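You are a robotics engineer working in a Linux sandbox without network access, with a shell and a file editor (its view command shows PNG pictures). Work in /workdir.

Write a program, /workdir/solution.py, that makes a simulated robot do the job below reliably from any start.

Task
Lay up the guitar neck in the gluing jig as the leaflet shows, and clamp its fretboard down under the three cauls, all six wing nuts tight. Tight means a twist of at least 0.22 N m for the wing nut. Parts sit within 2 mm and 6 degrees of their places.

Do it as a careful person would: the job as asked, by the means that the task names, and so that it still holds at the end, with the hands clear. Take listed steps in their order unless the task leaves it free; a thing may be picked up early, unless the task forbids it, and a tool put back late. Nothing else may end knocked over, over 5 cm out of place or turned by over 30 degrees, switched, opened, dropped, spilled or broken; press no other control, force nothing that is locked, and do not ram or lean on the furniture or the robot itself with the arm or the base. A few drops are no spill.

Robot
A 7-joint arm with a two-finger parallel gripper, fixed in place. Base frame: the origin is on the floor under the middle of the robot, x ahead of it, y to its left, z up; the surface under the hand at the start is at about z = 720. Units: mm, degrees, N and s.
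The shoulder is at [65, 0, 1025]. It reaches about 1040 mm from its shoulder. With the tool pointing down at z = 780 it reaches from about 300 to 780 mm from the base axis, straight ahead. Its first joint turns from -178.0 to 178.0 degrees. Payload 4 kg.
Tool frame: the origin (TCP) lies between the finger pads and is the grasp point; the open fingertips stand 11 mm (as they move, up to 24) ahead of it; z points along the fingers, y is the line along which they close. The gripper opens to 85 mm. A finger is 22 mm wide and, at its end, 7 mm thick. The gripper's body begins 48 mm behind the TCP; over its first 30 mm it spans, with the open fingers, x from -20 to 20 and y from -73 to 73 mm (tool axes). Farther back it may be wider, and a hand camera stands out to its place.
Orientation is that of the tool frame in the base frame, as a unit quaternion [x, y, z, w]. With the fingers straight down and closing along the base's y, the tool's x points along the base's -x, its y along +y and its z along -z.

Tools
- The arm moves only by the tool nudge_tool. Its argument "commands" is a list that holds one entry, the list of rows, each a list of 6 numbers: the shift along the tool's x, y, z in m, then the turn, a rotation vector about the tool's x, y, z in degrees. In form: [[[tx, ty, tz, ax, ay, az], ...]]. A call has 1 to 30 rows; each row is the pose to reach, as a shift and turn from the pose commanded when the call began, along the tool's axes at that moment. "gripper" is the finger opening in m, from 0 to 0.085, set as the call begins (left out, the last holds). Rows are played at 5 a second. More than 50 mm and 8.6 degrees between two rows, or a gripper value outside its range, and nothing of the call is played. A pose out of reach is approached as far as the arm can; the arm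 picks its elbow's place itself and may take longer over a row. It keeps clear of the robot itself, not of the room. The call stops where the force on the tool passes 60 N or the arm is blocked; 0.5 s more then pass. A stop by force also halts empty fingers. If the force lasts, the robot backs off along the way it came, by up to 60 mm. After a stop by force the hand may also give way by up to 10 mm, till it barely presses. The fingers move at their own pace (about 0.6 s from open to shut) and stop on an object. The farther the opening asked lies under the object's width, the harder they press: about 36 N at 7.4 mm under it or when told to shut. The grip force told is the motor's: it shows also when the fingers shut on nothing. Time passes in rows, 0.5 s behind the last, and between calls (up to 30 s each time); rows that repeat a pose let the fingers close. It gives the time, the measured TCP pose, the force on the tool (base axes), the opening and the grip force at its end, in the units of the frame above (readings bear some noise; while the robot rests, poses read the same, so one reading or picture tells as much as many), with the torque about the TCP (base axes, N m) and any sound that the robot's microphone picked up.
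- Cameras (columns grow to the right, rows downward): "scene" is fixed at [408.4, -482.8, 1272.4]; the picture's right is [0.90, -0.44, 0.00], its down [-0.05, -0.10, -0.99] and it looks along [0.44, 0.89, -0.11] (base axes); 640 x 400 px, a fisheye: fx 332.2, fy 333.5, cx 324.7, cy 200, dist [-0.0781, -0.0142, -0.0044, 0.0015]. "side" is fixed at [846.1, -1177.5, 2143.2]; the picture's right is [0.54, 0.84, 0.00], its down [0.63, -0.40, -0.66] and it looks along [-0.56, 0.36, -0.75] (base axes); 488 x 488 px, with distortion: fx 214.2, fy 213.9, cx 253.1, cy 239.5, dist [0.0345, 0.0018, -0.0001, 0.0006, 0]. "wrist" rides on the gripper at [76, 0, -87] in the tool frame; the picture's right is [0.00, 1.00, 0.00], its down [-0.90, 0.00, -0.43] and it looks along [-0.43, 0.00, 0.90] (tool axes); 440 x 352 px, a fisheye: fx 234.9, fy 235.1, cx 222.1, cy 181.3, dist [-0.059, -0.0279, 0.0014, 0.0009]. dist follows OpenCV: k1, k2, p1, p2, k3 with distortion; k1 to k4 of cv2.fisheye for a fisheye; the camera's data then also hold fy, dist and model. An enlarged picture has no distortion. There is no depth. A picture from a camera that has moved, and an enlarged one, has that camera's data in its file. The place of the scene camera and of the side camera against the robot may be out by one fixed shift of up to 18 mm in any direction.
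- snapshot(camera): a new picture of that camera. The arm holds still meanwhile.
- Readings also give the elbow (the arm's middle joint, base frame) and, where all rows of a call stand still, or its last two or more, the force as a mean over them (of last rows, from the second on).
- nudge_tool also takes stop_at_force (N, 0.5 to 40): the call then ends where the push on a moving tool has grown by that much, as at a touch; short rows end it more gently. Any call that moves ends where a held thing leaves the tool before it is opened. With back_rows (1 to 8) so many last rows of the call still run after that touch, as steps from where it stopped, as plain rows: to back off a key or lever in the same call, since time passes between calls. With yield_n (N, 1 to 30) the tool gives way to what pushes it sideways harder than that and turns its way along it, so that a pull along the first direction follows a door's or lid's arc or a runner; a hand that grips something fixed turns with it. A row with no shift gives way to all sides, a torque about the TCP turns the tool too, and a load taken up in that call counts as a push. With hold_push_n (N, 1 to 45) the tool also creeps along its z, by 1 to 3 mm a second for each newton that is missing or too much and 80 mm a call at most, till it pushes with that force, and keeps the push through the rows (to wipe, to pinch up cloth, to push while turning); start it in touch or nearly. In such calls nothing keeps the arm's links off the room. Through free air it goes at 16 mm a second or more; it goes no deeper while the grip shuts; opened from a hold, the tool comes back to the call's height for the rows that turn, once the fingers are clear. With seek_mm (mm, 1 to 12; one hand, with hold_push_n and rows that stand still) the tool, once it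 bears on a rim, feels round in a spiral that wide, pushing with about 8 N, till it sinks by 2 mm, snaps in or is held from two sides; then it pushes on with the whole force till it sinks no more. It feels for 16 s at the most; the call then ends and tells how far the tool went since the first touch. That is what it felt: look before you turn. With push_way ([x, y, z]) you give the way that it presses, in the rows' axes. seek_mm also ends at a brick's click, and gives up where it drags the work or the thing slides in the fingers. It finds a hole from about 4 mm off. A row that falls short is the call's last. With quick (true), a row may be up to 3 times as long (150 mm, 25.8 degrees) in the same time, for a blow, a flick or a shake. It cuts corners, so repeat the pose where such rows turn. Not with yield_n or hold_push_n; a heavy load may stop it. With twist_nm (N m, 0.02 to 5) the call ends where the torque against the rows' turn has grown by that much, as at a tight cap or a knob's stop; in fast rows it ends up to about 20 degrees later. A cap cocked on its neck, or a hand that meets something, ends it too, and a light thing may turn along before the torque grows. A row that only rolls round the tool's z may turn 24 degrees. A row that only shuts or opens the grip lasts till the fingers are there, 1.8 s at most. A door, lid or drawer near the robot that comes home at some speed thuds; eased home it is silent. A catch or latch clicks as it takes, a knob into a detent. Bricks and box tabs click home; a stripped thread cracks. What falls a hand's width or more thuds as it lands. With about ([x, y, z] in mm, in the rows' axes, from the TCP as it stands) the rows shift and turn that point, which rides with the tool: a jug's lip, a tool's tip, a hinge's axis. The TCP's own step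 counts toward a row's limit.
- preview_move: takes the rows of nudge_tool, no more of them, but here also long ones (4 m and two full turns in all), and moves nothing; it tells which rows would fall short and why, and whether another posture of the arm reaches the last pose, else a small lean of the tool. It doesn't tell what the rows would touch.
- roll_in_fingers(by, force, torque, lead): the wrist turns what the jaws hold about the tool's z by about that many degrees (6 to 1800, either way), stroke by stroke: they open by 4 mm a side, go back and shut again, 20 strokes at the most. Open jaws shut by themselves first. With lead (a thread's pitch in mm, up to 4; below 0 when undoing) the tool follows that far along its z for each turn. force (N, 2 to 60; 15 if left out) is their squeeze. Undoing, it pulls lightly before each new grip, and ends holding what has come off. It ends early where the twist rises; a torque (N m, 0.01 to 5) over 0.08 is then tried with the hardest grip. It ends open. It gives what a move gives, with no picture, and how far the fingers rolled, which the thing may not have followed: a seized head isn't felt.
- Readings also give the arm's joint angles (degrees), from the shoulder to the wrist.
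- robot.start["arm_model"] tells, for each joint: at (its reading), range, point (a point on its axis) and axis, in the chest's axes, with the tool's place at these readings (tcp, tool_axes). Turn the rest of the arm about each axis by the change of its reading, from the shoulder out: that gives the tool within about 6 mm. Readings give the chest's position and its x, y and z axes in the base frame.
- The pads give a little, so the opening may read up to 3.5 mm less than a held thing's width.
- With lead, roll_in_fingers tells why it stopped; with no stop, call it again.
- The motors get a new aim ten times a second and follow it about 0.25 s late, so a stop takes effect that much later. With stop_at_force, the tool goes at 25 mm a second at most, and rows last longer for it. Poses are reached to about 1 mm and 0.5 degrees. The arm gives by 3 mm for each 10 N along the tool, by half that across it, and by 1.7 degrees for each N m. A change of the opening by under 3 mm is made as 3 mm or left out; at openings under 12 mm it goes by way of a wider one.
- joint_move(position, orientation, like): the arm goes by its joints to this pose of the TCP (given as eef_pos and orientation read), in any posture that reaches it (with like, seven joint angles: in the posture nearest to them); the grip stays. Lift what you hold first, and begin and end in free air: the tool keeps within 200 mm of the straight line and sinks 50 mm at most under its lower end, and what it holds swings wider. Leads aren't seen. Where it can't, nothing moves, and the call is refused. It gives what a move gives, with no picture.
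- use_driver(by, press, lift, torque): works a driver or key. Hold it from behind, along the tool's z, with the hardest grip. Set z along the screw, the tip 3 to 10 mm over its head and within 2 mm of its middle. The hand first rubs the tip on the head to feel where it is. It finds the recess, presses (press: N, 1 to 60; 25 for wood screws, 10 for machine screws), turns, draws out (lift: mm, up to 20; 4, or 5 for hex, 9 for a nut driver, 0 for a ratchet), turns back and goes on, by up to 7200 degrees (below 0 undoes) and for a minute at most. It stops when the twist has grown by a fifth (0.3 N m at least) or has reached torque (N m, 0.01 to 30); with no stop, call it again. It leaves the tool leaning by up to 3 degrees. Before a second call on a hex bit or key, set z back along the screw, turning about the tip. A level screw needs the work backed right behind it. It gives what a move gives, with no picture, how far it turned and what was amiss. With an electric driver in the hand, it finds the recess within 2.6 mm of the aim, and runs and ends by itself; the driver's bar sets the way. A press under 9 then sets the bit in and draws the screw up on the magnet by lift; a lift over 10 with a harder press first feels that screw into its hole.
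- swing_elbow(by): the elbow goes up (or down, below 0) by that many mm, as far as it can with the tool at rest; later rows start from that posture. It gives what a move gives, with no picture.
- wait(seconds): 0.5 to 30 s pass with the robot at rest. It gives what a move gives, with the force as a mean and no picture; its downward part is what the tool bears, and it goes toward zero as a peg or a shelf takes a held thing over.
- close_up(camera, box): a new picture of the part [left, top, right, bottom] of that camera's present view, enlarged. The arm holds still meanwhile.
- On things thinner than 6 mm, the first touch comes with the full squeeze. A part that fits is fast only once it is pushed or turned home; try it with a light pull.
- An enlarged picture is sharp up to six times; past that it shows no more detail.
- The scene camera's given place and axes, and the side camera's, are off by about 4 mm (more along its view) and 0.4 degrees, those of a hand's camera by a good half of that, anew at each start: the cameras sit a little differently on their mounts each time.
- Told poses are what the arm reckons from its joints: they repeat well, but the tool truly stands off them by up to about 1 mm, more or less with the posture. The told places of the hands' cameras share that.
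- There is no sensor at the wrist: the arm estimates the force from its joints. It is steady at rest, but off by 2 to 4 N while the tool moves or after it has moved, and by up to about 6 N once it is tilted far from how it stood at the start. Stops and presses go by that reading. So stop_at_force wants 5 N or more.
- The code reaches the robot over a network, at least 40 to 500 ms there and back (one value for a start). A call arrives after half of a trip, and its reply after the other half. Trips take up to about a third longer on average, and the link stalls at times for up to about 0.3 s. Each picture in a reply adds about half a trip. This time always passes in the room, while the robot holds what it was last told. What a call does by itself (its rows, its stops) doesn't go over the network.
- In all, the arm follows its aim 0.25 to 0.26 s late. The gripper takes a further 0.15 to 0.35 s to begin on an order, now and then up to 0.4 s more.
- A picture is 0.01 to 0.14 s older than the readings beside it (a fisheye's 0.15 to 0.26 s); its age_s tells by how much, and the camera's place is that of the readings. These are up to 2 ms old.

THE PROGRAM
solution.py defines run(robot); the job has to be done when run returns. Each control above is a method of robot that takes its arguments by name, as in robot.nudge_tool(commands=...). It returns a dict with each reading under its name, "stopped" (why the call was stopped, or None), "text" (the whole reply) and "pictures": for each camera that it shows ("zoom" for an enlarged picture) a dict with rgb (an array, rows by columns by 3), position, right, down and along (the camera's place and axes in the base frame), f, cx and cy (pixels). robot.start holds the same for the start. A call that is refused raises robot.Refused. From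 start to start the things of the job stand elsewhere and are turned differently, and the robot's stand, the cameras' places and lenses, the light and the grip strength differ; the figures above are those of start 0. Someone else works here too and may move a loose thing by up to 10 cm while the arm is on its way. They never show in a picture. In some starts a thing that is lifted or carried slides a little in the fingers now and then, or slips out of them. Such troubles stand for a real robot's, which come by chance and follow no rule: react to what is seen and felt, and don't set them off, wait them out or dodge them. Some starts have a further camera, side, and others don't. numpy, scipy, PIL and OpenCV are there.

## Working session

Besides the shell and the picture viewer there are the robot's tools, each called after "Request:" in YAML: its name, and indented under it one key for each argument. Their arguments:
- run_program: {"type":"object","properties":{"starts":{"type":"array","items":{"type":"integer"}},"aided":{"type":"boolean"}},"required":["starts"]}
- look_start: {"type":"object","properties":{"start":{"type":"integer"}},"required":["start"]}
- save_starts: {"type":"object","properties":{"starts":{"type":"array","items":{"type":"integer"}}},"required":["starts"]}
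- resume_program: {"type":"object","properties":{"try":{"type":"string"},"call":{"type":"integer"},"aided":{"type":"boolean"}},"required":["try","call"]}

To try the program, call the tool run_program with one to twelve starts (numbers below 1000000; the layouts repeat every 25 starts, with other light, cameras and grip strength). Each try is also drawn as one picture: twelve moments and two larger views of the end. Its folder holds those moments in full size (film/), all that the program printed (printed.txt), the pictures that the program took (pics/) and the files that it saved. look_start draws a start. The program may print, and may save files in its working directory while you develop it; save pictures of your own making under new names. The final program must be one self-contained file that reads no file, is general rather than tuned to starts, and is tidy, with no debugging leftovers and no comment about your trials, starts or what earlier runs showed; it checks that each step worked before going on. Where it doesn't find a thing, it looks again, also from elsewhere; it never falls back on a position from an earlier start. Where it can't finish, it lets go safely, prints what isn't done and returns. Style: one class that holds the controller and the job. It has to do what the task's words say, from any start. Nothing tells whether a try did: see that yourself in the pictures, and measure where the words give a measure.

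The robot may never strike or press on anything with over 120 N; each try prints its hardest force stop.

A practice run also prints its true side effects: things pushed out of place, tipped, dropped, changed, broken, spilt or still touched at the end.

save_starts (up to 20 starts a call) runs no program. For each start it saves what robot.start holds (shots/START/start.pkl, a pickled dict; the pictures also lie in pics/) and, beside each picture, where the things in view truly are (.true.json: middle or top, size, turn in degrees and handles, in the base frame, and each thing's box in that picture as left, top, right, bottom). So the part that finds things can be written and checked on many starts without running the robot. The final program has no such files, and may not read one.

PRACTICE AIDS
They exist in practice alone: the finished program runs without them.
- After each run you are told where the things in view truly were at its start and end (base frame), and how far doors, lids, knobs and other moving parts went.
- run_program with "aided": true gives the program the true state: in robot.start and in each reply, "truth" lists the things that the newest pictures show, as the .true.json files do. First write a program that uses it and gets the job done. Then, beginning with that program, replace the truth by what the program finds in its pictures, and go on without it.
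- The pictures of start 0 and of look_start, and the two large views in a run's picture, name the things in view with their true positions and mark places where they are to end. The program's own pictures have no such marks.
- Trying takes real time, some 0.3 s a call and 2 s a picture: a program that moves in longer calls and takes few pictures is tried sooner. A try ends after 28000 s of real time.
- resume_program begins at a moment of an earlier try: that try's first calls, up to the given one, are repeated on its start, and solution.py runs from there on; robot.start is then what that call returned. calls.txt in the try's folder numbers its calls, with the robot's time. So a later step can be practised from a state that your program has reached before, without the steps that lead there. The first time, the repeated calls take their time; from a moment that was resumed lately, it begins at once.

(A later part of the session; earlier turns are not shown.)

```bash
cd /workdir; cat src/g_handle.py src/h_job.py src/i_nuts.py src/j_work.py
```

```text
    # ------------------------------------------------------------------ handling parts

    def lower(self, goal, pace=8.0, guard=18.0):
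        """Moves the hand to a goal at which it may press lightly. Gives how far short of it the hand stays."""
        self.line(goal, pace, rest=2, touching=True, stop_at_force=guard)
        return self.tool[2, 3] - goal[2, 3]

    def rise(self, height):
        goal = move(z=height) @ self.aim
        if self.line(goal, 12.0) and ('left the tool' not in self.reply['stopped'] or self.line(goal, 12.0)):
            raise Trouble('the hand was held back as it rose')

    def feel(self, x, y, height, depth=4.0):
        """The height at which the shut fingertips touch, at a place where about a height is expected."""
        poses = [fingertip_pose((x, y, height), side, lean) for lean in (0, 10, 20, 30)
                 for side in ((90, -90) if not lean else (self.outward((x, y)), 90))]
        pose = min(poses, key=lambda pose: max(self.working_strain(pose), 0.8))
        self.travel(move(z=16) @ pose, gripper=0.0)
        self.lower(move(z=-depth) @ pose, 4.0)
        touched = apply(self.tool, FINGERTIPS)[:, 2].min()
        self.rise(20)
        return touched

    def holds(self):
        return -4.5 < self.gap - self.held.width < 2 and self.gap > 0.7

    def take(self, part, grasp):
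        """Takes a part by a grasp, after a last look at it, and lifts it."""
        sort, grip = part.kind, inverse(grasp.pose) @ part.pose
        self.travel(move(z=32) @ grasp.pose, gripper=grasp.opening / 1000)
        target = apply(grasp.pose, (0, 0, 20)) if sort.size[0] > 200 else centre(part)
        share = self.fit_part(part, [self.shoot(target, min(sort.size[0], 100) + 35)], [1, 1, 0.01, 0.01, 0.01, 0.3 if sort.size[0] > 200 else 1], [2, 1, 0.6])
        if share < 0.4:
            raise Trouble(f'the {sort.name} is no longer where it was')
        pose = part.pose @ inverse(grip)
        if sort is NUT and not upright(part):
            if self.lower(move(z=-2.5) @ pose, 6.0) > 5:
                raise Trouble(f'the fingers did not get down beside the {sort.name}')
            pose = move(z=self.tool[2, 3] - pose[2, 3] + 0.3) @ pose
            self.play([pose] * 2, touching=True)
        elif self.line(pose, 8.0, rest=2, stop_at_force=12) or abs(self.tool[2, 3] - pose[2, 3]) > 1.5:
            raise Trouble(f'the fingers did not get down beside the {sort.name}')
        self.set_fingers(max(grasp.width - 10, 0) if grasp.square else 0)
        shift = inverse(self.tool)[:3, :3] @ (pose[:3, 3] - self.tool[:3, 3])
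        self.held = SimpleNamespace(part=part, grip=move(shift[0], 0, shift[2]) @ grip, home=pose,
                                    width=grasp.width if grasp.square else max(self.gap, 2))
        if not self.holds():
            raise Trouble(f'the fingers did not shut on the {sort.name}')
        self.rise(25)

    def carry(self, pose):
        """Brings the part in the hand to a pose."""
        self.travel(pose @ inverse(self.held.grip))
        if not self.holds():
            raise Trouble(f'the {self.held.part.kind.name} has slipped out')

    def let_go(self, pose):
        """Opens the hand on a part that now has a pose, and goes up."""
        self.held.part.pose = pose
        self.set_fingers(min(self.gap + 12, 85))
        self.held = None
        self.rise(35)

    def set_down(self, pose):
        self.carry(move(z=14) @ pose)
        self.lower(move(z=-2.5) @ pose @ inverse(self.held.grip), 3.0)
        self.play([move(z=self.tool[2, 3] - self.aim[2, 3]) @ self.aim] * 2, touching=True)
        self.let_go(pose)

    def press_flat(self, nut):
        """Presses down the raised wing of a nut that has rolled over, so that it lies on both its wing tips."""
        x, y, z = max(apply(nut.pose, [(0, -19, 20.5), (0, 19, 20.5)]), key=lambda tip: tip[2])
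        self.feel(x, y, z, z - bottom(nut) - 2.5)

    def fetch(self, sort, goals, slack=0.0):
        """Takes a part of a sort in such a way that it can go to one of the goals, and gives that goal.

        A part that lies badly for that is first stood on a spare place, or else just moved there.
        """
        part, pressed = self.locate(sort), False
        for moved in range(7):
            if upright(part):
                options = [grasp for grasp in self.free_grasps(part) 
                           if grasp.square and not grasp.closing and not (sort is NUT and grasp.offset)]
                plan = self.plan(part, options, goals, slack)
                if plan and (plan.cost < 4.5 or moved):
                    self.take(part, plan.grasp)
                    return plan.goal
            if sort is NUT and rolled(part) and not pressed:
                self.press_flat(part)
                pressed = True
            else:
                plan, pressed = self.plan_aside(part), False
                if not plan:
                    raise Trouble(f'the hand has no room to take the {sort.name}')
                self.take(part, plan.grasp)
                self.set_down(plan.goal)
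            part = self.measure(part) or self.locate(sort)
        raise Trouble(f'the {sort.name} does not come to lie well')

    # ------------------------------------------------------------------ the steps of the job

    def press_part(self, poses):
        """Plays poses of the part in the hand, which may touch. Gives the pose at which it ends."""
        if self.run_rows([pose @ inverse(self.held.grip) for pose in poses + poses[-1:]], touching=True, stop_at_force=25):
            raise Trouble(f'the {self.held.part.kind.name} met something')
        return self.tool @ self.held.grip

    def finish(self, goal):
        """Lets go of a part in its place, and gives the part."""
        part = self.held.part
        part.placed = True
        self.let_go(goal)
        return part

    def check_top(self, part, places, top):
        """Feels whether a part's top is as low as it should be."""
        heights = [self.feel(x, y, top) for x, y in places]
        print('   feel', np.round(heights, 1))
        if max(abs(height - top) for height in heights) > 1.3:
            part.placed = False
            raise Trouble(f'the {part.kind.name} does not sit in its place')

    def lay_in_channel(self, sort, x, y):
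        """Dips a bar's heel end into its channel, slides it to the channel's end and lays it down."""
        seat = move(x, y, NECK_TOP - sort.size[2])
        goal = self.fetch(sort, [seat] if sort is ROD else [seat, seat @ turn(z=180)], 5.5)
        heel = seat @ move(x=sort.size[0] / 2)
        lever = heel[0, 3] - apply(goal @ inverse(self.held.grip), (0, 0, 20))[0]
        shares = np.linspace(0, 1, 27)

        def dipped(along, across, up, pitch=3.0, yaw=0.0):
            return move(along, across, up) @ heel @ turn(y=pitch, z=yaw) @ inverse(heel) @ goal

        def find_end(up):
            """Where the heel end is held back as it slides along; None if it meets nothing."""
            for along in (4, 8):
                reached = self.press_part([dipped(step, 0, up) for step in np.arange(along - 8, along + 1, 2)])
                end = (reached @ inverse(dipped(0, 0, up)) @ heel)[0, 3] - heel[0, 3]
                print('   along', along, round(end, 2))
                if along - end > 1.5:
                    return end
            self.press_part([dipped(step, 0, up) for step in (4, -1, -6)])
            return None

        self.carry(dipped(-6, 0, 13))
        for sway, up in ((1.5, 4), (3.0, 0), (3.0, -4)):
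            self.press_part([dipped(-6, sway * np.sin(3 * np.pi * share), up + 4 - 4 * share) for share in shares])
            if (end := find_end(up)) is not None:
                break
        else:
            raise Trouble(f'the {sort.name} did not find its channel')
        middle = sort.bite - 0.5
        steps = [(np.interp(share, (0, 0.35, 1), (up + lever * np.radians(3), middle, middle)),
                  np.interp(share, (0.35, 1), (3, 1.2)), 0.2 * np.sin(4 * np.pi * share)) for share in shares]
        self.press_part([dipped(end - 1.2, 0, height - lever * np.radians(pitch), pitch, yaw) for height, pitch, yaw in steps])
        print('   short', round(self.tool[2, 3] - self.aim[2, 3], 2))
        if self.tool[2, 3] - self.aim[2, 3] > 3.5:
            raise Trouble(f'the {sort.name} did not go down into its channel')
        self.check_top(self.finish(goal), [(x - 175, y), (x + 175, y)], NECK_TOP)

    def work_in(self, goal, entry, end, offsets):
        """Lowers the part in the hand through an entry to an end, both heights over its goal.

        Where it rests on the entry, it tries the next of some offsets: x, y and a turn about z.
        """
        for x, y, yaw in offsets:
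            pose = move(x, y) @ goal @ turn(z=yaw)
            height = self.press_part([move(z=up) @ pose for up in (entry + 1.5, entry + 1.5, entry - 1, entry - 3.5)])[2, 3] - goal[2, 3]
            if height > entry - 2: print('   poke', x, y, yaw, round(height, 2))
            if height < entry - 2:
                self.lower(move(z=end - 3) @ pose @ inverse(self.held.grip), 3.0, 12)
                height = (self.tool @ self.held.grip)[2, 3] - goal[2, 3]
                if abs(height - end) > 0.8: print('   down', round(height, 2))
                if height < end + max(1.2, (entry - end) / 4):
                    return
            self.line(move(z=entry + 1.5) @ pose @ inverse(self.held.grip), 5.0, rest=0, touching=True)
        raise Trouble(f'the {self.held.part.kind.name} does not go into its place')

    def lay_board(self):
        goal = self.fetch(BOARD, [move(7.95, 0, NECK_TOP)], 0.0)
        self.carry(move(z=12) @ goal)
        self.work_in(goal, 4, 0, search(1.1, 2.4, 0.3))
        self.check_top(self.finish(goal), [(-195, 0), (210, 0)], BOARD_TOP)

    def stand_bone(self):
        goal = self.fetch(BONE, [move(-224.8, 0, 36.5) @ turn(z=yaw) for yaw in (90, -90)], 5.0)
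        self.carry(move(z=18) @ goal)
        self.work_in(goal, 9.5, 2, [(x, 0, 0) for x in (0, -0.7, 0.7, -1.4, 1.4, -2.1, 2.1)])
        bone = self.finish(goal)
        self.square_up(bone)
        self.check_top(bone, [(-227, 0)], 48.7)

    def square_up(self, bone):
        """Brings the bone nut's ends flush with the fretboard's sides, by shutting the fingers on both."""
        place = (centre(bone)[0] - 2, 0, HEAD_TOP + 1.3 - tip_length(0) + tip_length(44))
        poses = [fingertip_pose(place, side, lean) for lean in (0, 10, -10, 20, -20) for side in (0, 180)]
        pose = min(poses, key=lambda pose: max(self.working_strain(pose), 0.8))
        self.travel(move(z=20) @ pose, gripper=0.068)
        if self.lower(pose, guard=10.0) < 1.5:
            self.set_fingers(41)
        flush = abs(self.gap - 44) < 1.5 and abs(self.tool[2, 3] - pose[2, 3]) < 2
        print('   squared', self.gap, self.reply['grip_force'], (self.tool - pose)[:3, 3].round(1))
        self.set_fingers(self.gap + 10)
        self.rise(25)
        if not flush:
            bone.placed = False
            raise Trouble('the bone nut does not stand flush with the fretboard')

    def lay_caul(self, x):
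        goal = self.fetch(CAUL, [move(x, 0, BOARD_TOP) @ turn(z=yaw) for yaw in (90, -90)])
        self.carry(move(z=44) @ goal)
        self.work_in(goal, STUD_TOP - BOARD_TOP, 0, search(1.8, 4, 2.0))
        self.check_top(self.finish(goal), [(x, 0)], CAUL_TOP)

    # ------------------------------------------------------------------ the wing nuts

    def nut_on(self, stud):
        return next((part for part in self.placed if part.kind is NUT and np.allclose(part.pose[:2, 3], stud)), None)

    def over_stud(self, stud, height, opening):
        """The hand on a stud's axis, leaning as far as its reach asks, with the fingertips' middle at a height."""
        for lean in range(0, 33, 2):
            pose = move(*stud, height + 5) @ tool_pose((0, 0, 0), self.outward(stud), lean) @ move(z=5 - tip_length(opening))
            if self.working_strain(pose) < 0.93:
                break
        return pose

    def wing_roll(self, nut):
        """The hand's roll at which a nut's wings lie between the fingers, with the most room to turn on."""
        roll = self.outward(nut.pose[:2, 3]) - heading(nut.pose[:3, 1])
        return (roll + ROLL_LIMIT) % 180 - ROLL_LIMIT

    def straddle(self, nut):
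        """Sets the fingers astride a nut's wings. Gives the hand's pose without its roll, and that roll."""
        stud = nut.pose[:2, 3]
        base = self.over_stud(stud, nut.pose[2, 3] + 2, FORK)
        droop = np.hypot(11, FORK / 2 + 7.5) * np.linalg.norm(base[:2, 2])
        base = self.over_stud(stud, max(nut.pose[2, 3] + 2, CAUL_TOP + 2.5 + droop), FORK)
        over = move(z=nut.pose[2, 3] + 24 + droop - apply(base, (0, 0, tip_length(FORK)))[2]) @ base
        for _ in range(3):
            roll = self.wing_roll(nut)
            if np.linalg.norm((self.aim - base)[:3, 3]) < 5 and abs(self.gap - FORK) < 10:
                last = to_step(inverse(base) @ self.aim)[5] - 8
                swing = [over @ turn(z=angle) for angle in np.linspace(last, roll, int(abs(last - roll) / 22) + 2)]
                poses = path(self.aim, base @ turn(z=last)) + path(base @ turn(z=last), swing[0], 14) + swing
            else:
                self.travel(over @ turn(z=roll), gripper=FORK / 1000)
                poses = [over @ turn(z=roll)]
            self.run_rows(poses + path(poses[-1], base @ turn(z=roll), 8) + [base @ turn(z=roll)], gripper=FORK / 1000)
            if np.linalg.norm((self.tool - base)[:3, 3]) < 3:
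                return base, roll
            print('   not astride', to_step(inverse(base) @ self.tool).round(1))
            self.rise(25)
            nut.pose = nut.pose @ turn(z=60)
        raise Trouble('the fingers did not get astride a wing nut')

    def stroke(self, nut, angle, twist, pace):
        """Turns a nut on by an angle at most. Gives how far it went, and whether the twist ended the stroke."""
        base, first = self.straddle(nut)
        last = min(first + fork_play(FORK) + angle, ROLL_LIMIT)
        rolls = np.r_[np.linspace(first, last, min(int((last - first) / pace) + 2, 29))[1:], last]
        stopped = self.play([base @ turn(z=roll) for roll in rolls], touching=True, twist_nm=twist)
        reached = to_step(inverse(base) @ self.tool)
        turned = reached[5] - first - fork_play(self.gap)
        nut.pose = move(z=-turned * PITCH / 360) @ nut.pose @ turn(z=-turned)
        if stopped or np.linalg.norm(reached[:3]) > 3:
            print('   stroke', round(turned), stopped, self.reply['ft_torque'][2], self.gap, self.reply['grip_force'], reached[:3].round(1), round(nut.pose[2, 3], 1))
        if np.linalg.norm(reached[:3]) > 8:
            raise Trouble('the fingers slid off a wing nut')
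        return turned, stopped and 'torque' in self.reply['stopped']

    def leave_nut(self):
        self.line(self.aim @ turn(z=-8), touching=True)
        self.rise(25)

    def run_down(self, nut, angle):
        """Turns a nut by an angle, or until it seats."""
        while angle > 5:
            turned, seated = self.stroke(nut, angle, RUNNING_TWIST, 22.0)
            angle = 0 if seated else angle - max(turned, 10)
        self.leave_nut()

    def feel_nut(self, nut):
        """The height of a nut's foot, from a touch on the tops of its wings."""
        stud, roll = nut.pose[:2, 3], wrap(self.wing_roll(nut) + 90, 180)
        pose = self.over_stud(stud, nut.pose[2, 3] + 20, 23) @ turn(z=roll)
        self.travel(move(z=16) @ pose, gripper=0.023)
        self.lower(move(z=-4) @ pose, 4.0)
        tips = self.tool @ move(z=tip_length(23))
        peaks = apply(nut.pose, [(0, -15.4, 0), (0, 15.4, 0)])[:, :2]
        touched = tips[2, 3] - ((peaks - tips[:2, 3]) @ tips[:2, 2] / tips[2, 2]).max()
        missed = self.tool[2, 3] - self.aim[2, 3] < 1.2
        self.rise(20)
        print('   nut height', round(touched - 20, 1), 'reckoned', round(nut.pose[2, 3], 1), 'lean', round(np.degrees(np.arccos(-pose[2, 2]))), 'MISSED' * int(missed))
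        return None if missed else touched - 20

    def fit_nut(self, stud):
        """Sets a wing nut on a stud and runs it down to just over the caul."""
        nut = self.nut_on(stud)
        if not nut:
            goal = self.fetch(NUT, [move(*stud, THREAD_TOP) @ turn(z=yaw) for yaw in range(0, 360, 15)])
            self.carry(move(z=16) @ goal)
            self.work_in(goal, STUD_TOP - THREAD_TOP, 0, search(1.4, 4))
            nut = self.finish(goal)
        angle = max(nut.pose[2, 3] - CAUL_TOP - 2, 0) / PITCH * 360
        self.run_down(nut, angle + (90 - self.wing_roll(nut) - angle) % 180)
        height = self.feel_nut(nut)
        if height is None:
            nut.placed = False
            raise Trouble('the wing nut is not on its stud')
        nut.pose[2, 3] = height
        if height > CAUL_TOP + 4:
            raise Trouble('the wing nut has not run down its thread')
        self.run_down(nut, (height - CAUL_TOP - 0.3) / PITCH * 360)

    def tighten(self, x):
        """Tightens a caul's two nuts by turns, until neither gives any more."""
        nuts = [self.nut_on((x, y)) for y in (-STUD_Y, STUD_Y)]
        firm = 0
        for nut in nuts * 12:
            turned, stopped = self.stroke(nut, 100, TIGHT_TWIST, 6.0)
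            self.leave_nut()
            firm = firm + 1 if stopped and turned < 15 else 0
            if firm == 2 and max(abs(nut.pose[2, 3] - CAUL_TOP) for nut in nuts) < 1.8:
                return
        raise Trouble('a wing nut does not get tight on its caul')


    # ------------------------------------------------------------------ the whole job

    def measure_up(self):
        self.mount_error = np.eye(4)
        self.find_jig()
        self.measure_jig()

    def steps(self):
        """The leaflet's steps, in their order."""
        steps = [('finding the jig', self.measure_up), ('the truss rod', self.lay_in_channel, ROD, 5.7, 0)]
        steps += [('a carbon strip', self.lay_in_channel, STRIP, 10, y) for y in (14, -14)]
        steps += [('the fretboard', self.lay_board), ('the bone nut', self.stand_bone)]
        steps += [('a caul', self.lay_caul, x) for x in CAUL_X]
        for x in CAUL_X:
            steps += [('a wing nut', self.fit_nut, (x, y)) for y in (STUD_Y, -STUD_Y)]
            steps += [('tightening a pair of wing nuts', self.tighten, x)]
        return steps + [('checking a pair of wing nuts', self.tighten, x) for x in CAUL_X]

    def put_back(self):
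        """Sets the part in the hand down where it came from, or failing that, right under the hand."""
        try:
            self.rise(40)
            self.set_down(self.held.home @ self.held.grip)
        except Trouble:
            if self.held:
                self.lower(move(z=-self.aim[2, 3]) @ self.aim, guard=10.0)

    def get_clear(self):
        """Empties the hand and raises it."""
        if self.held and self.holds():
            self.put_back()
        self.held = None
        if self.tool[2, 3] < TRAVEL_Z - 10:
            self.set_fingers(min(self.gap + 10, 85))
            self.rise(40)

    def attempt(self, step, *arguments):
        """Tries a step until it works. Tells whether it did."""
        for attempt in range(ATTEMPTS):
            try:
                if attempt:
                    self.get_clear()
                step(*arguments)
                return True
            except (Trouble, self.robot.Refused) as trouble:
                print(f'Trouble: {trouble}.')
                self.surveyed = False
        return False

    def withdraw(self):
        self.get_clear()
        self.travel(self.lookout(self.outward(self.tool[:3, 3])), gripper=0.085)

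    def work(self):
        steps = self.steps()
        while steps and self.attempt(*steps[0][1:]):
            steps.pop(0)
        self.attempt(self.withdraw)
        if steps:
            print('Not done: ' + ', '.join(name for name, *_ in steps) + '.')
        else:
            print('The neck is laid up, and all six wing nuts are tight.')


def run(robot):
    NeckJob(robot).work()
```

```bash
cd /workdir; cat dev/harness.py dev/exp_a.py dev/off.py dev/t21.py dev/mv.sh dev/ed.py; cat dev/mkstate.py; head -c 600 dev/state.py; ls runs | tail -30; nproc
```

```text
# ---------------- development harness ----------------
import pickle, time, traceback, json
real_print = print; LOG = open('log.txt', 'w'); SPY = []
def print(*a, **k):
    if 'file' in k: return real_print(*a, **k)
    real_print(*a, file=LOG, flush=True); t = ' '.join(map(str, a))
    if any(w in t for w in ('Trouble', 'FAILED', 'DONE', 'Not done', 'laid up')): real_print(f'[{SPY[0].n if SPY else 0}]', t.replace('Trouble: ', '')[:70])
def things(o):
    t = o.get('truth') or []
    return t['things'] if isinstance(t, dict) else t
class Spy:
    def __init__(s, robot):
        s.r = robot; s.start = robot.start; s.Refused = robot.Refused; s.truth = things(robot.start); s.n = 0; s.log = open('moves.txt', 'w')
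    def __getattr__(s, name):
        f = getattr(s.r, name)
        def call(**kw):
            o = f(**kw); s.n += 1
            if 'truth' in o and o.get('pictures'): s.truth = things(o)
            extra = [l[:160] for l in o['text'].split('\n') if l.split(':')[0] not in ('clock','eef_pos','orientation','wrist_force','ft_torque','finger_gap','grip_force','joint angles','elbow','chest position','chest axes') and not l.startswith('joints allow') and not l.startswith('truth')]
            k = {a: (len(b[0]) if a == 'commands' else b) for a, b in kw.items()}
            if 'eef_pos' in o:
                s.clock = o['clock']; J = getattr(s, 'job', None)
                p = np.round(apply(inverse(J.frame), o['eef_pos']), 1).tolist() if J else o['eef_pos']
                print(s.n, o['clock'], name, k, 'p', p, 'F', o['wrist_force'], 'T', o['ft_torque'], 'gap', o['finger_gap'], o['grip_force'], np.round(o['joint angles']).astype(int).tolist(), o['stopped'], extra, file=s.log, flush=True)
            else: print(s.n, name, k, file=s.log, flush=True)
            return o
        return call
def true_parts(job, truth, name=None):
    out = []
    for t in truth:
        if name is None or t['name'] == name:
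            out.append((t['name'], apply(inverse(job.frame), t['centre']), wrap(t['yaw'] - heading(job.frame[:3, 0])), t['tilt']))
    return out
def record(job, spy):
    """Keeps every view, and the arguments of settle and of last looks, in rec.pkl."""
    out = open('rec.pkl', 'wb'); count = [0]
    def put(**k): pickle.dump(dict(k, call=spy.n, frame=job.frame, err=job.mount_error, bench=job.bench_colour), out); out.flush()
    shoot, settle, spot, fit_part = job.shoot, job.settle, job.spot, job.fit_part; depth = [0]
    def s(*a, **k):
        v = shoot(*a, **k); v.id = count[0]; count[0] += 1
        p = dict(v.picture); p['rgb'] = cv2.imencode('.png', p['rgb'])[1]
        put(what='view', id=v.id, picture=p, gap=job.gap, tool=job.measured, truth=spy.truth, held=job.held and (job.held.part.kind.name, job.held.grip)); return v
    def se(guess, views):
        pose = guess.pose; depth[0] += 1; r = settle(guess, views); depth[0] -= 1
        put(what='settle', kind=guess.kind.name, pose=pose, views=[v.id for v in views], result=r.pose, share=r.share, score=r.score)
        print(f'  [{spy.n}] settle {guess.kind.name} at {centre(r).round(1)} tilt {np.degrees(np.arccos(min(r.pose[2,2],1))):.0f} share {r.share:.2f} score {r.score:.2f}'); return r
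    def sp(sort, views, area, *a):
        r = spot(sort, views, area, *a); put(what='spot', kind=sort.name, views=[v.id for v in views], found=[(p.pose, p.score) for p in r]); return r
    def fp(part, views, *a):
        pose = part.pose; r = fit_part(part, views, *a)
        if not depth[0]: put(what='fit', kind=part.kind.name, pose=pose, views=[v.id for v in views], result=part.pose, share=r, args=a)
        return r
    job.shoot, job.settle, job.spot, job.fit_part = s, se, sp, fp
def dump_state(job):
    part = lambda p: dict(vars(p), kind=p.kind.name)
    held = job.held and dict(vars(job.held), part=[p is job.held.part for p in job.parts].index(True))
    return dict(frame=job.frame, mount_error=job.mount_error, bench_colour=job.bench_colour, commanded=job.commanded, mount=job.mount,
                lens=dict(job.lens, rgb=np.zeros((352, 440, 0))), shoulder=job.shoulder, links=job.links), [part(p) for p in job.parts], held
def load_state(spy, state):
    job = NeckJob.__new__(NeckJob); job.robot = spy; vars(job).update(state[0]); byname = {k.name: k for k in KINDS}
    job.note(spy.start); job.aim_doubt = np.diag([0.3] * 3 + [0.1] * 3) ** 2; job.doubtful = []; job.surveyed = True
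    job.parts = [SimpleNamespace(**dict(p, kind=byname[p['kind']])) for p in state[1]]
    job.held = state[2] and SimpleNamespace(**dict(state[2], part=job.parts[state[2]['part']]))
    return job
def begin(robot, state=None):
    spy = Spy(robot); job = load_state(spy, pickle.loads(__import__('base64').b64decode(state))) if state else NeckJob(spy); spy.job = job; record(job, spy)
    spy.clock = robot.start['clock']; SPY.append(spy)
    def say(t):
        print(f'== {t} call {spy.n} t={spy.clock}', flush=True); pickle.dump(dump_state(job), open(f'state{spy.n}.pkl', 'wb'))
    return spy, job, say
def watch(job, spy):
    carry=job.carry
    def c(pose):
        carry(pose); job.shoot(apply(job.tool,(10,0,20)),130); K=job.held.part.kind
        p=SimpleNamespace(kind=K,pose=job.tool@job.held.grip); c0=centre(p)
        T=[(apply(inverse(job.frame),t['centre']),t) for t in spy.truth if t['name'].endswith(K.name)]
        if T:
            c1,t=min(T,key=lambda q:np.linalg.norm(q[0]-c0)); d=c1-c0-[0,0,0.5]+(apply(p.pose,(9,0,0))-p.pose[:3,3] if K is ROD else 0)
            tilt=t['tilt']-np.degrees(np.arccos(min(p.pose[2,2],1)))
            if abs(d).max()>2.2 or abs(tilt)>(6 if K is NUT else 2): print(f'  [{spy.n}] INHAND',K.name,d.round(1),'tilt',round(tilt))
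    job.carry=c
def run(robot):
    spy, job, say = begin(robot); watch(job, spy); attempt = job.attempt
    def a(step, *args):
        ok = attempt(step, *args); say(step.__name__); return ok
    job.attempt = a
    try:
        job.work()
        for x in (-170, 170): job.look((x, 0, 60), 260, 300)
        print('FINAL', [(t['name'][:8], apply(inverse(job.frame), t['centre']).round(1).tolist(), t['tilt']) for t in spy.truth])
    except Exception: traceback.print_exc(file=__import__('sys').stdout)
import sys,pickle,glob; sys.path.insert(0,'/workdir/dev')
for f in sorted(glob.glob('/workdir/src/*.py')): exec(compile(open(f).read() if False else '', f, 'exec'))
exec(compile(''.join(open(f).read() for f in sorted(glob.glob('/workdir/src/*.py'))),'/tmp/all.py','exec'))
open('/tmp/all.py','w').write(''.join(open(f).read() for f in sorted(glob.glob('/workdir/src/*.py'))))
from data import load, show
from lay import truth, frame
np.set_printoptions(precision=2,suppress=True,linewidth=170)
def mkjob(n):
    return NeckJob(SimpleNamespace(start=pickle.load(open(f'/workdir/shots/{n%25}/start.pkl','rb'))))
def draw(job,view,P,im=None,col=(255,0,0),z=2):
    im=cv2.resize(view.picture['rgb'],None,fx=z,fy=z,interpolation=cv2.INTER_CUBIC) if im is None else im
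    for u,v in job.pixels(view,P):
        if abs(u)<2000 and abs(v)<2000: cv2.circle(im,(int(round((u+.5)*z-.5)),int(round((v+.5)*z-.5))),1 if z>1 else 0,col,-1)
    return im
NAME={'truss rod':ROD,'carbon strip':STRIP,'slotted fretboard':BOARD,'bone nut':BONE,'cork-faced caul':CAUL,'wing nut':NUT}
def bench_col(j,V): j.bench_colour=np.median(np.vstack([v.log[j.bare_bench(v)][::7] for v in V]),axis=0)

BYNAME={k.name:k for k in KINDS}
class Rec:
    def __init__(s,run):
        s.dir=glob.glob(f'/workdir/runs/{run}*')[0]; s.n=int(s.dir.split('start')[1]); s.items=[]; f=open(s.dir+'/rec.pkl','rb')
        while True:
            try: s.items.append(pickle.load(f))
            except Exception: break
        s.V={i['id']:i for i in s.items if i['what']=='view'}; s.j=mkjob(s.n); s.j.mount=move(75.5,-.4,-86.8)@move(*-s.j.mount[:3,3])@s.j.mount
    def at(s,i): s.j.frame,s.j.mount_error,s.j.bench_colour=i['frame'],i['err'],i['bench']; return s.j
    def view(s,k):
        i=s.V[k]; p=dict(i['picture']); p['rgb']=cv2.imdecode(p['rgb'],1); s.j.gap=i['gap']; return s.j.as_view(p)
    def of(s,what,kind=None): return [i for i in s.items if i['what']==what and (kind is None or i.get('kind','').startswith(kind))]
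def outline(j,v,p,z=1):
    P=silhouette(shown_pieces(p.kind,p.pose),v,inverse(j.camera(v))@p.pose); return draw(j,v,apply(p.pose,P[:,0]),z=z)
from off import *
import re
# every pick: kind, tilt, roll, lean of the hand, outcome
for d in sorted(glob.glob(f'/workdir/runs/{sys.argv[1]}_start*'),key=lambda s:int(s.split('start')[1])):
    run=d.split('/')[-1]; R=Rec(run+'/'[:0]) if False else None
    R=Rec.__new__(Rec); R.dir=d; R.items=[]; f=open(d+'/rec.pkl','rb')
    while True:
        try: R.items.append(pickle.load(f))
        except Exception: break
    V={i['id']:i for i in R.items if i['what']=='view'}
    tr=[(int(a),b) for a,b in re.findall(r'\[(\d+)\] (.*)',open(d+'/printed.txt').read())]
    out=[]; prev=None
    for i in R.items:
        if i['what']=='fit' and len(i['args'][1])==3:
            T=inverse(i['frame'])@V[i['views'][0]]['tool']; P=i['result']; rel=inverse(P)@T
            lean=np.degrees(np.arccos(-T[2,2])); tilt=np.degrees(np.arccos(min(P[2,2],1))); roll=np.degrees(np.arcsin(P[2,1])); clo=np.degrees(np.arccos(abs(rel[1,1])))
            t=[('SLIP' if 'slip' in b else 'SHUT' if 'shut' in b else b[-12:])+f'@{a}' for a,b in tr if 0<=a-i['call']<=12 and 'lie well' not in b and 'laid' not in b]
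            s=f"{i['kind'].split()[0][:4]}{lean:.0f}"+(f"/t{tilt:.0f}" if tilt>20 else '')+(f"r{roll:.0f}" if abs(roll)>7 else '')+(f"c{clo:.0f}" if clo>25 else '')+''.join(' **'+x for x in t)
            if s==prev: out[-1]+='+'
            else: out.append(s)
            prev=s
    print(run[4:],' '.join(out))
#!/bin/bash
# mv.sh run from to [width]
awk -v a=$2 -v b=$3 '$1>=a && $1<=b' /workdir/runs/$1*/moves.txt | sed -E "s/nudge_tool//; s/'commands'/n/; s/'stop_at_force'/saf/; s/'gripper'/g/; s/np.float64\(([0-9.]{1,6})[0-9]*\)/\1/g; s/'mean force: \[[^]]*\]',? ?//; s/ None \[\]//; s/, /,/g" | grep -v close_up | cut -c1-${4:-200}
def sub(f,a,b,c=1):
    f='/workdir/src/'+f if '/' not in f else f
    s=open(f).read(); assert a in s,(f,a); open(f,'w').write(s.replace(a,b,c))
def between(f,a,b,new):
    f='/workdir/src/'+f if '/' not in f else f
    s=open(f).read(); i=s.index(a); k=s.index(b,i) if b else len(s); open(f,'w').write(s[:i]+new+s[k:])
import sys,glob,base64
d=glob.glob(f'/workdir/runs/{sys.argv[1]}*')[0]
open('/workdir/dev/state.py','w').write('STATE = %r\n'%base64.b64encode(open(f'{d}/state{sys.argv[2]}.pkl','rb').read()))
STATE = b'gASVXhEAAAAAAAB9lCiMBWZyYW1llIwWbnVtcHkuX2NvcmUubXVsdGlhcnJheZSMDF9yZWNvbnN0cnVjdJSTlIwFbnVtcHmUjAduZGFycmF5lJOUSwCFlEMBYpSHlFKUKEsBSwRLBIaUaAWMBWR0eXBllJOUjAJmOJSJiIeUUpQoSwOMATyUTk5OSv////9K/////0sAdJRiiUOAZFQeTp+g5j9k6wBZnaDmPz6x6vcTszQ/mM6oiWxLfkB4E5UWnaDmv7xQtnGfoOY/7nWv5gvhO78XQm+FvFt6QC7OtGDVLEG/jeF245VOFD/lk6S0///vPySJ5VZvfYZAAAAAAAAAAAAAAAAAAAAAAAAAAAAAAAAAAAAAAAAA8D+UdJRijAttb3VudF9lcnJvcpRoBGgHSwCFlGgJh5RSlChLAUsESwSGlGgRiUOA9ly9xs3/7z8sBLKIRfV0v4YwKJNdFnM/g1P4/FZq+r9Whun7ieZ0Pz2oLB/b/+8/+u8NBIPBaD87DLSb2bcGQKXuJEV+JnO//8E6M36PaL+Ox0an3//vP9R/sWdGhw3AAAAAAAAAAAAAAAAAAAAAAA014_start0
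014_start7
015_start0
015_start3
015_start7
016_start3
017_start3
018_start3
019_start3
020_start3
021_start3
022_start3
023_start3
024_start0
024_start1
024_start7
024_start8
025_start0
026_start0
026_start1
026_start10
026_start11
026_start2
026_start3
026_start4
026_start5
026_start6
026_start7
026_start8
026_start9
2
```

```bash
cd /workdir/dev; python3 t21.py 026; for s in 0 1 2 3 4 5 6 7 8 9 10 11; do echo "--- $s"; grep -v '^\s*$' ../runs/026_start$s/printed.txt | head -12 | cut -c1-110; done
```

```text
start0 trus0 carb0 **SLIP@75 carb0+ fret0 bone0 caul0+ caul0 **SLIP@228 caul0 wing10/t90 wing10 wing10/t89 wing10 wing10/t92 wing10 wing20/t95 wing10 wing0/t91r18 wing0/t91r-18c35 wing10/t120 **SLIP@667 wing10/t119++ wing10/t120 wing10/t119+++++++++ wing10/t120 wing10/t119 wing10/t120+ wing10/t119++++++++++++++++ wing10/t120 wing10/t119++++++++++++
start1 trus0 **SHUT@51 trus0 carb0+ fret0 bone0 caul0+ caul8 wing0/t99r13c32 wing10/t173 wing40/t178 **SLIP@287 wing10/t177 wing30/t117 wing10 wing20/t90 wing30/t118 wing0 wing20/t91 wing10 wing10/t92 wing0 wing30/t90 wing10 wing50/t87r-19c62 wing0/t91r17c33 **SHUT@838 wing40/t120 wing0
start2 trus0 carb0 carb0 **SLIP@95 carb0 fret0 bone0 caul0+ caul8 wing10/t90 wing10 wing10/t95 wing0/t91r21c38 **SHUT@335 wing0/t93r15c33 **SHUT@369 wing0/t89r19c35 **SLIP@407 wing10/t91r-15c33 wing0/t89 **SLIP@488 wing20/t90 wing30/t119 wing0 wing50/t92c74 **ch its goal.@684 wing0/t92r16 **SLIP@729 wing0/t92r16c89 wing30/t111 wing0 wing10/t120 wing40/t117 wing0 wing30/t92c29 wing0/t93r-16c33 wing20/t93r16c33 wing10/t119 wing40/t118 wing0 wing0 **SLIP@1184 wing20/t120c90 wing10/t88r-17c90 wing30/t119 wing0
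start3 trus8 **SLIP@59 trus0 **SHUT@125 trus0 **SHUT@333 trus0 **SHUT@399 trus0 **SHUT@465 trus0 **SHUT@512 **he fretboard@515
start4 trus8 carb0+ fret16 bone20 caul0 caul8 caul0 wing10/t90 wing20 **SLIP@270 wing0/t90 wing40/t120 wing0 wing10/t90 wing20 wing20/t91 wing10 wing20/t90 wing10 wing20/t91 wing20/t119++++++++++++++++++++++ wing20/t120 wing20/t119+ wing20/t120 wing20/t119+++++++++++++++ wing20/t120 wing20/t119 wing20/t120+ wing20/t119+++++++
start5 trus0 carb0+ fret0 bone10 caul0 caul8 caul16 wing0/t91 wing10 wing0/t90 wing0 wing10/t90 wing20 wing10/t89 wing0 wing0/t88 wing20 wing0/t90 wing10
start6 trus0 carb0+ fret0 bone0 caul0++ wing10/t89 wing0 wing10/t90 wing0 wing20/t89 wing10 wing20/t90 wing10 wing20/t120c90 wing0/t90r-18c34 **SHUT@600 wing30/t118 wing10 wing40/t90 wing10/t119+++++++++++++++++ wing10/t120+ wing10/t119++++++++++++++++++++++++ wing10/t120 wing10/t119++++ wing10/t118 wing10/t119++
start7 trus0 **SHUT@51 trus0 carb0+ fret0 bone20c90 bone0 caul0 caul8 caul25 wing0/t90 wing0 wing10/t89 wing0 wing10/t106r13c90 wing0/t91r-18c34 wing0/t91r-17c34 wing0/t90r18c35 wing10/t105r11c90 wing0/t91r-17c34 wing0/t90r19c35 wing30/t119 wing10 wing20/t90 wing0 wing20/t89 wing20 wing0/t105r12c90 wing0/t90r-18c35 wing0/t91r-16c33 wing0/t89r18c35 wing10/t119 wing40/t120 wing10
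start8 trus8 **SLIP@57
start9 trus8 **SLIP@57 trus0 **SHUT@123 trus0 **SHUT@149 trus0 **SHUT@195 trus0 **SHUT@221 trus0 **SHUT@267 trus0 **SHUT@293 trus0 **SHUT@360 **he fretboard@363
start10 trus0 carb0+ fret0 bone10 caul8 caul0+ wing10/t90 wing20 wing10/t92 wing0 wing0/t120 wing30/t119 wing10 wing40/t90 wing0 wing40/t89 wing10 wing40/t90c90 **SHUT@655 wing0/t119c30 wing30/t119 wing0
start11 trus8 carb0+ fret0 bone0 caul0+ caul8 wing10/t91 wing10 wing10/t90 wing10 wing0/t90 wing0 wing30/t90 wing10 wing30/t90 wing10 wing0/t91r18c35 wing30/t119 wing0
--- 0
[75] the carbon strip slipped out of the fingers.
[228] the caul slipped out of the fingers.
[667] the wing nut slipped out of the fingers.
[803] the wing nut does not come to lie well.
[939] the wing nut does not come to lie well.
[1075] the wing nut does not come to lie well.
[1211] the wing nut does not come to lie well.
[1347] the wing nut does not come to lie well.
[1483] the wing nut does not come to lie well.
[1619] the wing nut does not come to lie well.
[1622] Not done: a wing nut, a wing nut, tightening a pair of wing nuts, chec
--- 1
[51] the fingers did not shut on the truss rod.
[287] the wing nut slipped out of the fingers.
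[838] the fingers did not shut on the wing nut.
[1006] The neck is laid up, and all six wing nuts are tight.
--- 2
[95] the carbon strip slipped out of the fingers.
[335] the fingers did not shut on the wing nut.
[369] the fingers did not shut on the wing nut.
[407] the wing nut slipped out of the fingers.
[488] the wing nut slipped out of the fingers.
[684] the arm did not reach its goal.
[729] the wing nut slipped out of the fingers.
[1050] the wing nut does not come to lie well.
[1184] the wing nut slipped out of the fingers.
[1394] The neck is laid up, and all six wing nuts are tight.
--- 3
[59] the truss rod slipped out of the fingers.
[125] the fingers did not shut on the truss rod.
[207] no truss rod was found.
[288] no truss rod was found.
[333] the fingers did not shut on the truss rod.
[399] the fingers did not shut on the truss rod.
[465] the fingers did not shut on the truss rod.
[512] the fingers did not shut on the truss rod.
[515] Not done: the truss rod, a carbon strip, a carbon strip, the fretboard
--- 4
[270] the wing nut slipped out of the fingers.
[754] the wing nut does not come to lie well.
[889] the wing nut does not come to lie well.
[1023] the wing nut does not come to lie well.
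[1158] the wing nut does not come to lie well.
[1293] the wing nut does not come to lie well.
[1428] the wing nut does not come to lie well.
[1563] the wing nut does not come to lie well.
[1698] the wing nut does not come to lie well.
[1701] Not done: a wing nut, a wing nut, tightening a pair of wing nuts, chec
--- 5
[721] The neck is laid up, and all six wing nuts are tight.
--- 6
[600] the fingers did not shut on the wing nut.
[802] the wing nut does not come to lie well.
[938] the wing nut does not come to lie well.
[1074] the wing nut does not come to lie well.
[1210] the wing nut does not come to lie well.
[1346] the wing nut does not come to lie well.
[1482] the wing nut does not come to lie well.
[1618] the wing nut does not come to lie well.
[1754] the wing nut does not come to lie well.
[1757] Not done: a wing nut, tightening a pair of wing nuts, checking a pair 
--- 7
[51] the fingers did not shut on the truss rod.
[507] the wing nut does not come to lie well.
[611] the wing nut does not come to lie well.
[985] the wing nut does not come to lie well.
[1168] the fingers slid off a wing nut.
[1170] the hand was held back as it rose.
[1203] The neck is laid up, and all six wing nuts are tight.
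--- 8
[57] the truss rod slipped out of the fingers.
[140] no truss rod was found.
[222] no truss rod was found.
[304] no truss rod was found.
[385] no truss rod was found.
[467] no truss rod was found.
[549] no truss rod was found.
[630] no truss rod was found.
[631] Not done: the truss rod, a carbon strip, a carbon strip, the fretboard
--- 9
[57] the truss rod slipped out of the fingers.
[123] the fingers did not shut on the truss rod.
[149] the fingers did not shut on the truss rod.
[195] the fingers did not shut on the truss rod.
[221] the fingers did not shut on the truss rod.
[267] the fingers did not shut on the truss rod.
[293] the fingers did not shut on the truss rod.
[360] the fingers did not shut on the truss rod.
[363] Not done: the truss rod, a carbon strip, a carbon strip, the fretboard
--- 10
[655] the fingers did not shut on the wing nut.
[823] The neck is laid up, and all six wing nuts are tight.
--- 11
[800] The neck is laid up, and all six wing nuts are tight.
```

```bash
cd /workdir/dev; cat t20.py; ls ../runs/026_start4 | head -40; grep -n 'settle wing' ../runs/026_start4/log.txt | tail -30
```

```text
from off import *
import time
cal=pickle.load(open('/workdir/dev/cal.pkl','rb'))
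for n in (0,1,3,7,8):
  j=mkjob(n); j.frame,j.mount_error=cal[n]
  for rest,xy in ((turn(y=90),(-480,-200)),(turn(y=90),(-320,-270)),(turn(y=118),(-75,-170))):
    out=[]; t0=time.time()
    for yaw in range(0,360,30):
        p=SimpleNamespace(kind=NUT,pose=resting(NUT,rest,*xy,yaw,0),placed=False); j.parts=[p]
        pl=j.plan_upright(p)
        if pl:
            q=pl.goal@inverse(p.pose)@pl.grasp.pose
            w=j.way(pl.grasp.pose,q,26); assert apart(w[0],pl.grasp.pose).max()<1e-3 and apart(w[-1],q).max()<1e-3
            out.append(f'{pl.cost:.1f}:{np.degrees(np.arccos(-pl.grasp.pose[2,2])):.0f}>{np.degrees(np.arccos(-q[2,2])):.0f}')
        else: out.append('-')
    print(n,round(j.outward(xy)),' '.join(out),round(time.time()-t0))
calls.txt
film
film.png
log.txt
moves.txt
pics
printed.txt
rec.pkl
solution.py
state117.pkl
state158.pkl
state1698.pkl
state1701.pkl
state185.pkl
state204.pkl
state222.pkl
state240.pkl
state30.pkl
state370.pkl
state434.pkl
state470.pkl
state538.pkl
state604.pkl
state635.pkl
state69.pkl
state91.pkl
139:  [1213] settle wing nut at [ -76.2 -168.4    6.4] tilt 119 share 1.00 score 0.96
141:  [1229] settle wing nut at [ -76.1 -168.5    7. ] tilt 119 share 1.00 score 0.96
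143:  [1245] settle wing nut at [ -75.9 -168.3    6.7] tilt 119 share 0.97 score 0.95
144:  [1261] settle wing nut at [ -76.7 -168.8    6.5] tilt 119 share 1.00 score 0.96
146:  [1277] settle wing nut at [ -75.5 -169.5    6.8] tilt 119 share 0.86 score 0.93
147:  [1293] settle wing nut at [ -76.1 -167.6    7. ] tilt 119 share 1.00 score 0.96
149:  [1316] settle wing nut at [ -76.1 -167.5    7.2] tilt 119 share 1.00 score 0.95
151:  [1332] settle wing nut at [ -76.8 -168.4    7.5] tilt 119 share 1.00 score 0.95
153:  [1348] settle wing nut at [ -76.3 -168.3    6. ] tilt 119 share 0.99 score 0.95
154:  [1364] settle wing nut at [ -75.9 -168.6    7. ] tilt 119 share 1.00 score 0.95
155:  [1380] settle wing nut at [ -75.8 -167.7    7.5] tilt 119 share 1.00 score 0.96
157:  [1396] settle wing nut at [ -76.3 -168.5    7.2] tilt 119 share 1.00 score 0.96
159:  [1412] settle wing nut at [ -76.6 -168.     7. ] tilt 119 share 1.00 score 0.96
160:  [1428] settle wing nut at [ -75.9 -168.2    6.1] tilt 119 share 0.99 score 0.96
162:  [1451] settle wing nut at [ -75.5 -168.     8. ] tilt 119 share 1.00 score 0.95
163:  [1467] settle wing nut at [ -75.3 -168.3    6. ] tilt 119 share 0.98 score 0.95
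164:  [1483] settle wing nut at [ -76.5 -168.4    7.1] tilt 120 share 1.00 score 0.96
165:  [1499] settle wing nut at [ -75.4 -168.7    5.6] tilt 119 share 0.97 score 0.95
167:  [1515] settle wing nut at [ -76.3 -167.9    7. ] tilt 120 share 1.00 score 0.96
168:  [1531] settle wing nut at [ -76.4 -168.3    5.5] tilt 120 share 0.99 score 0.96
169:  [1547] settle wing nut at [ -75.7 -169.     7.4] tilt 119 share 1.00 score 0.95
170:  [1563] settle wing nut at [ -75.6 -167.8    7.7] tilt 119 share 1.00 score 0.95
172:  [1586] settle wing nut at [ -75.7 -168.1    7. ] tilt 119 share 0.97 score 0.95
174:  [1602] settle wing nut at [ -76.1 -168.4    7.5] tilt 119 share 1.00 score 0.95
176:  [1618] settle wing nut at [ -75.8 -168.1    7.7] tilt 119 share 1.00 score 0.95
178:  [1634] settle wing nut at [ -76.3 -168.4    6.6] tilt 119 share 1.00 score 0.95
180:  [1650] settle wing nut at [ -75.8 -168.2    7.3] tilt 119 share 1.00 score 0.95
181:  [1666] settle wing nut at [ -75.2 -168.6    7.2] tilt 119 share 0.99 score 0.95
182:  [1682] settle wing nut at [ -76.2 -167.6    7.4] tilt 119 share 1.00 score 0.96
184:  [1698] settle wing nut at [ -75.5 -169.1    6.8] tilt 119 share 1.00 score 0.95
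```

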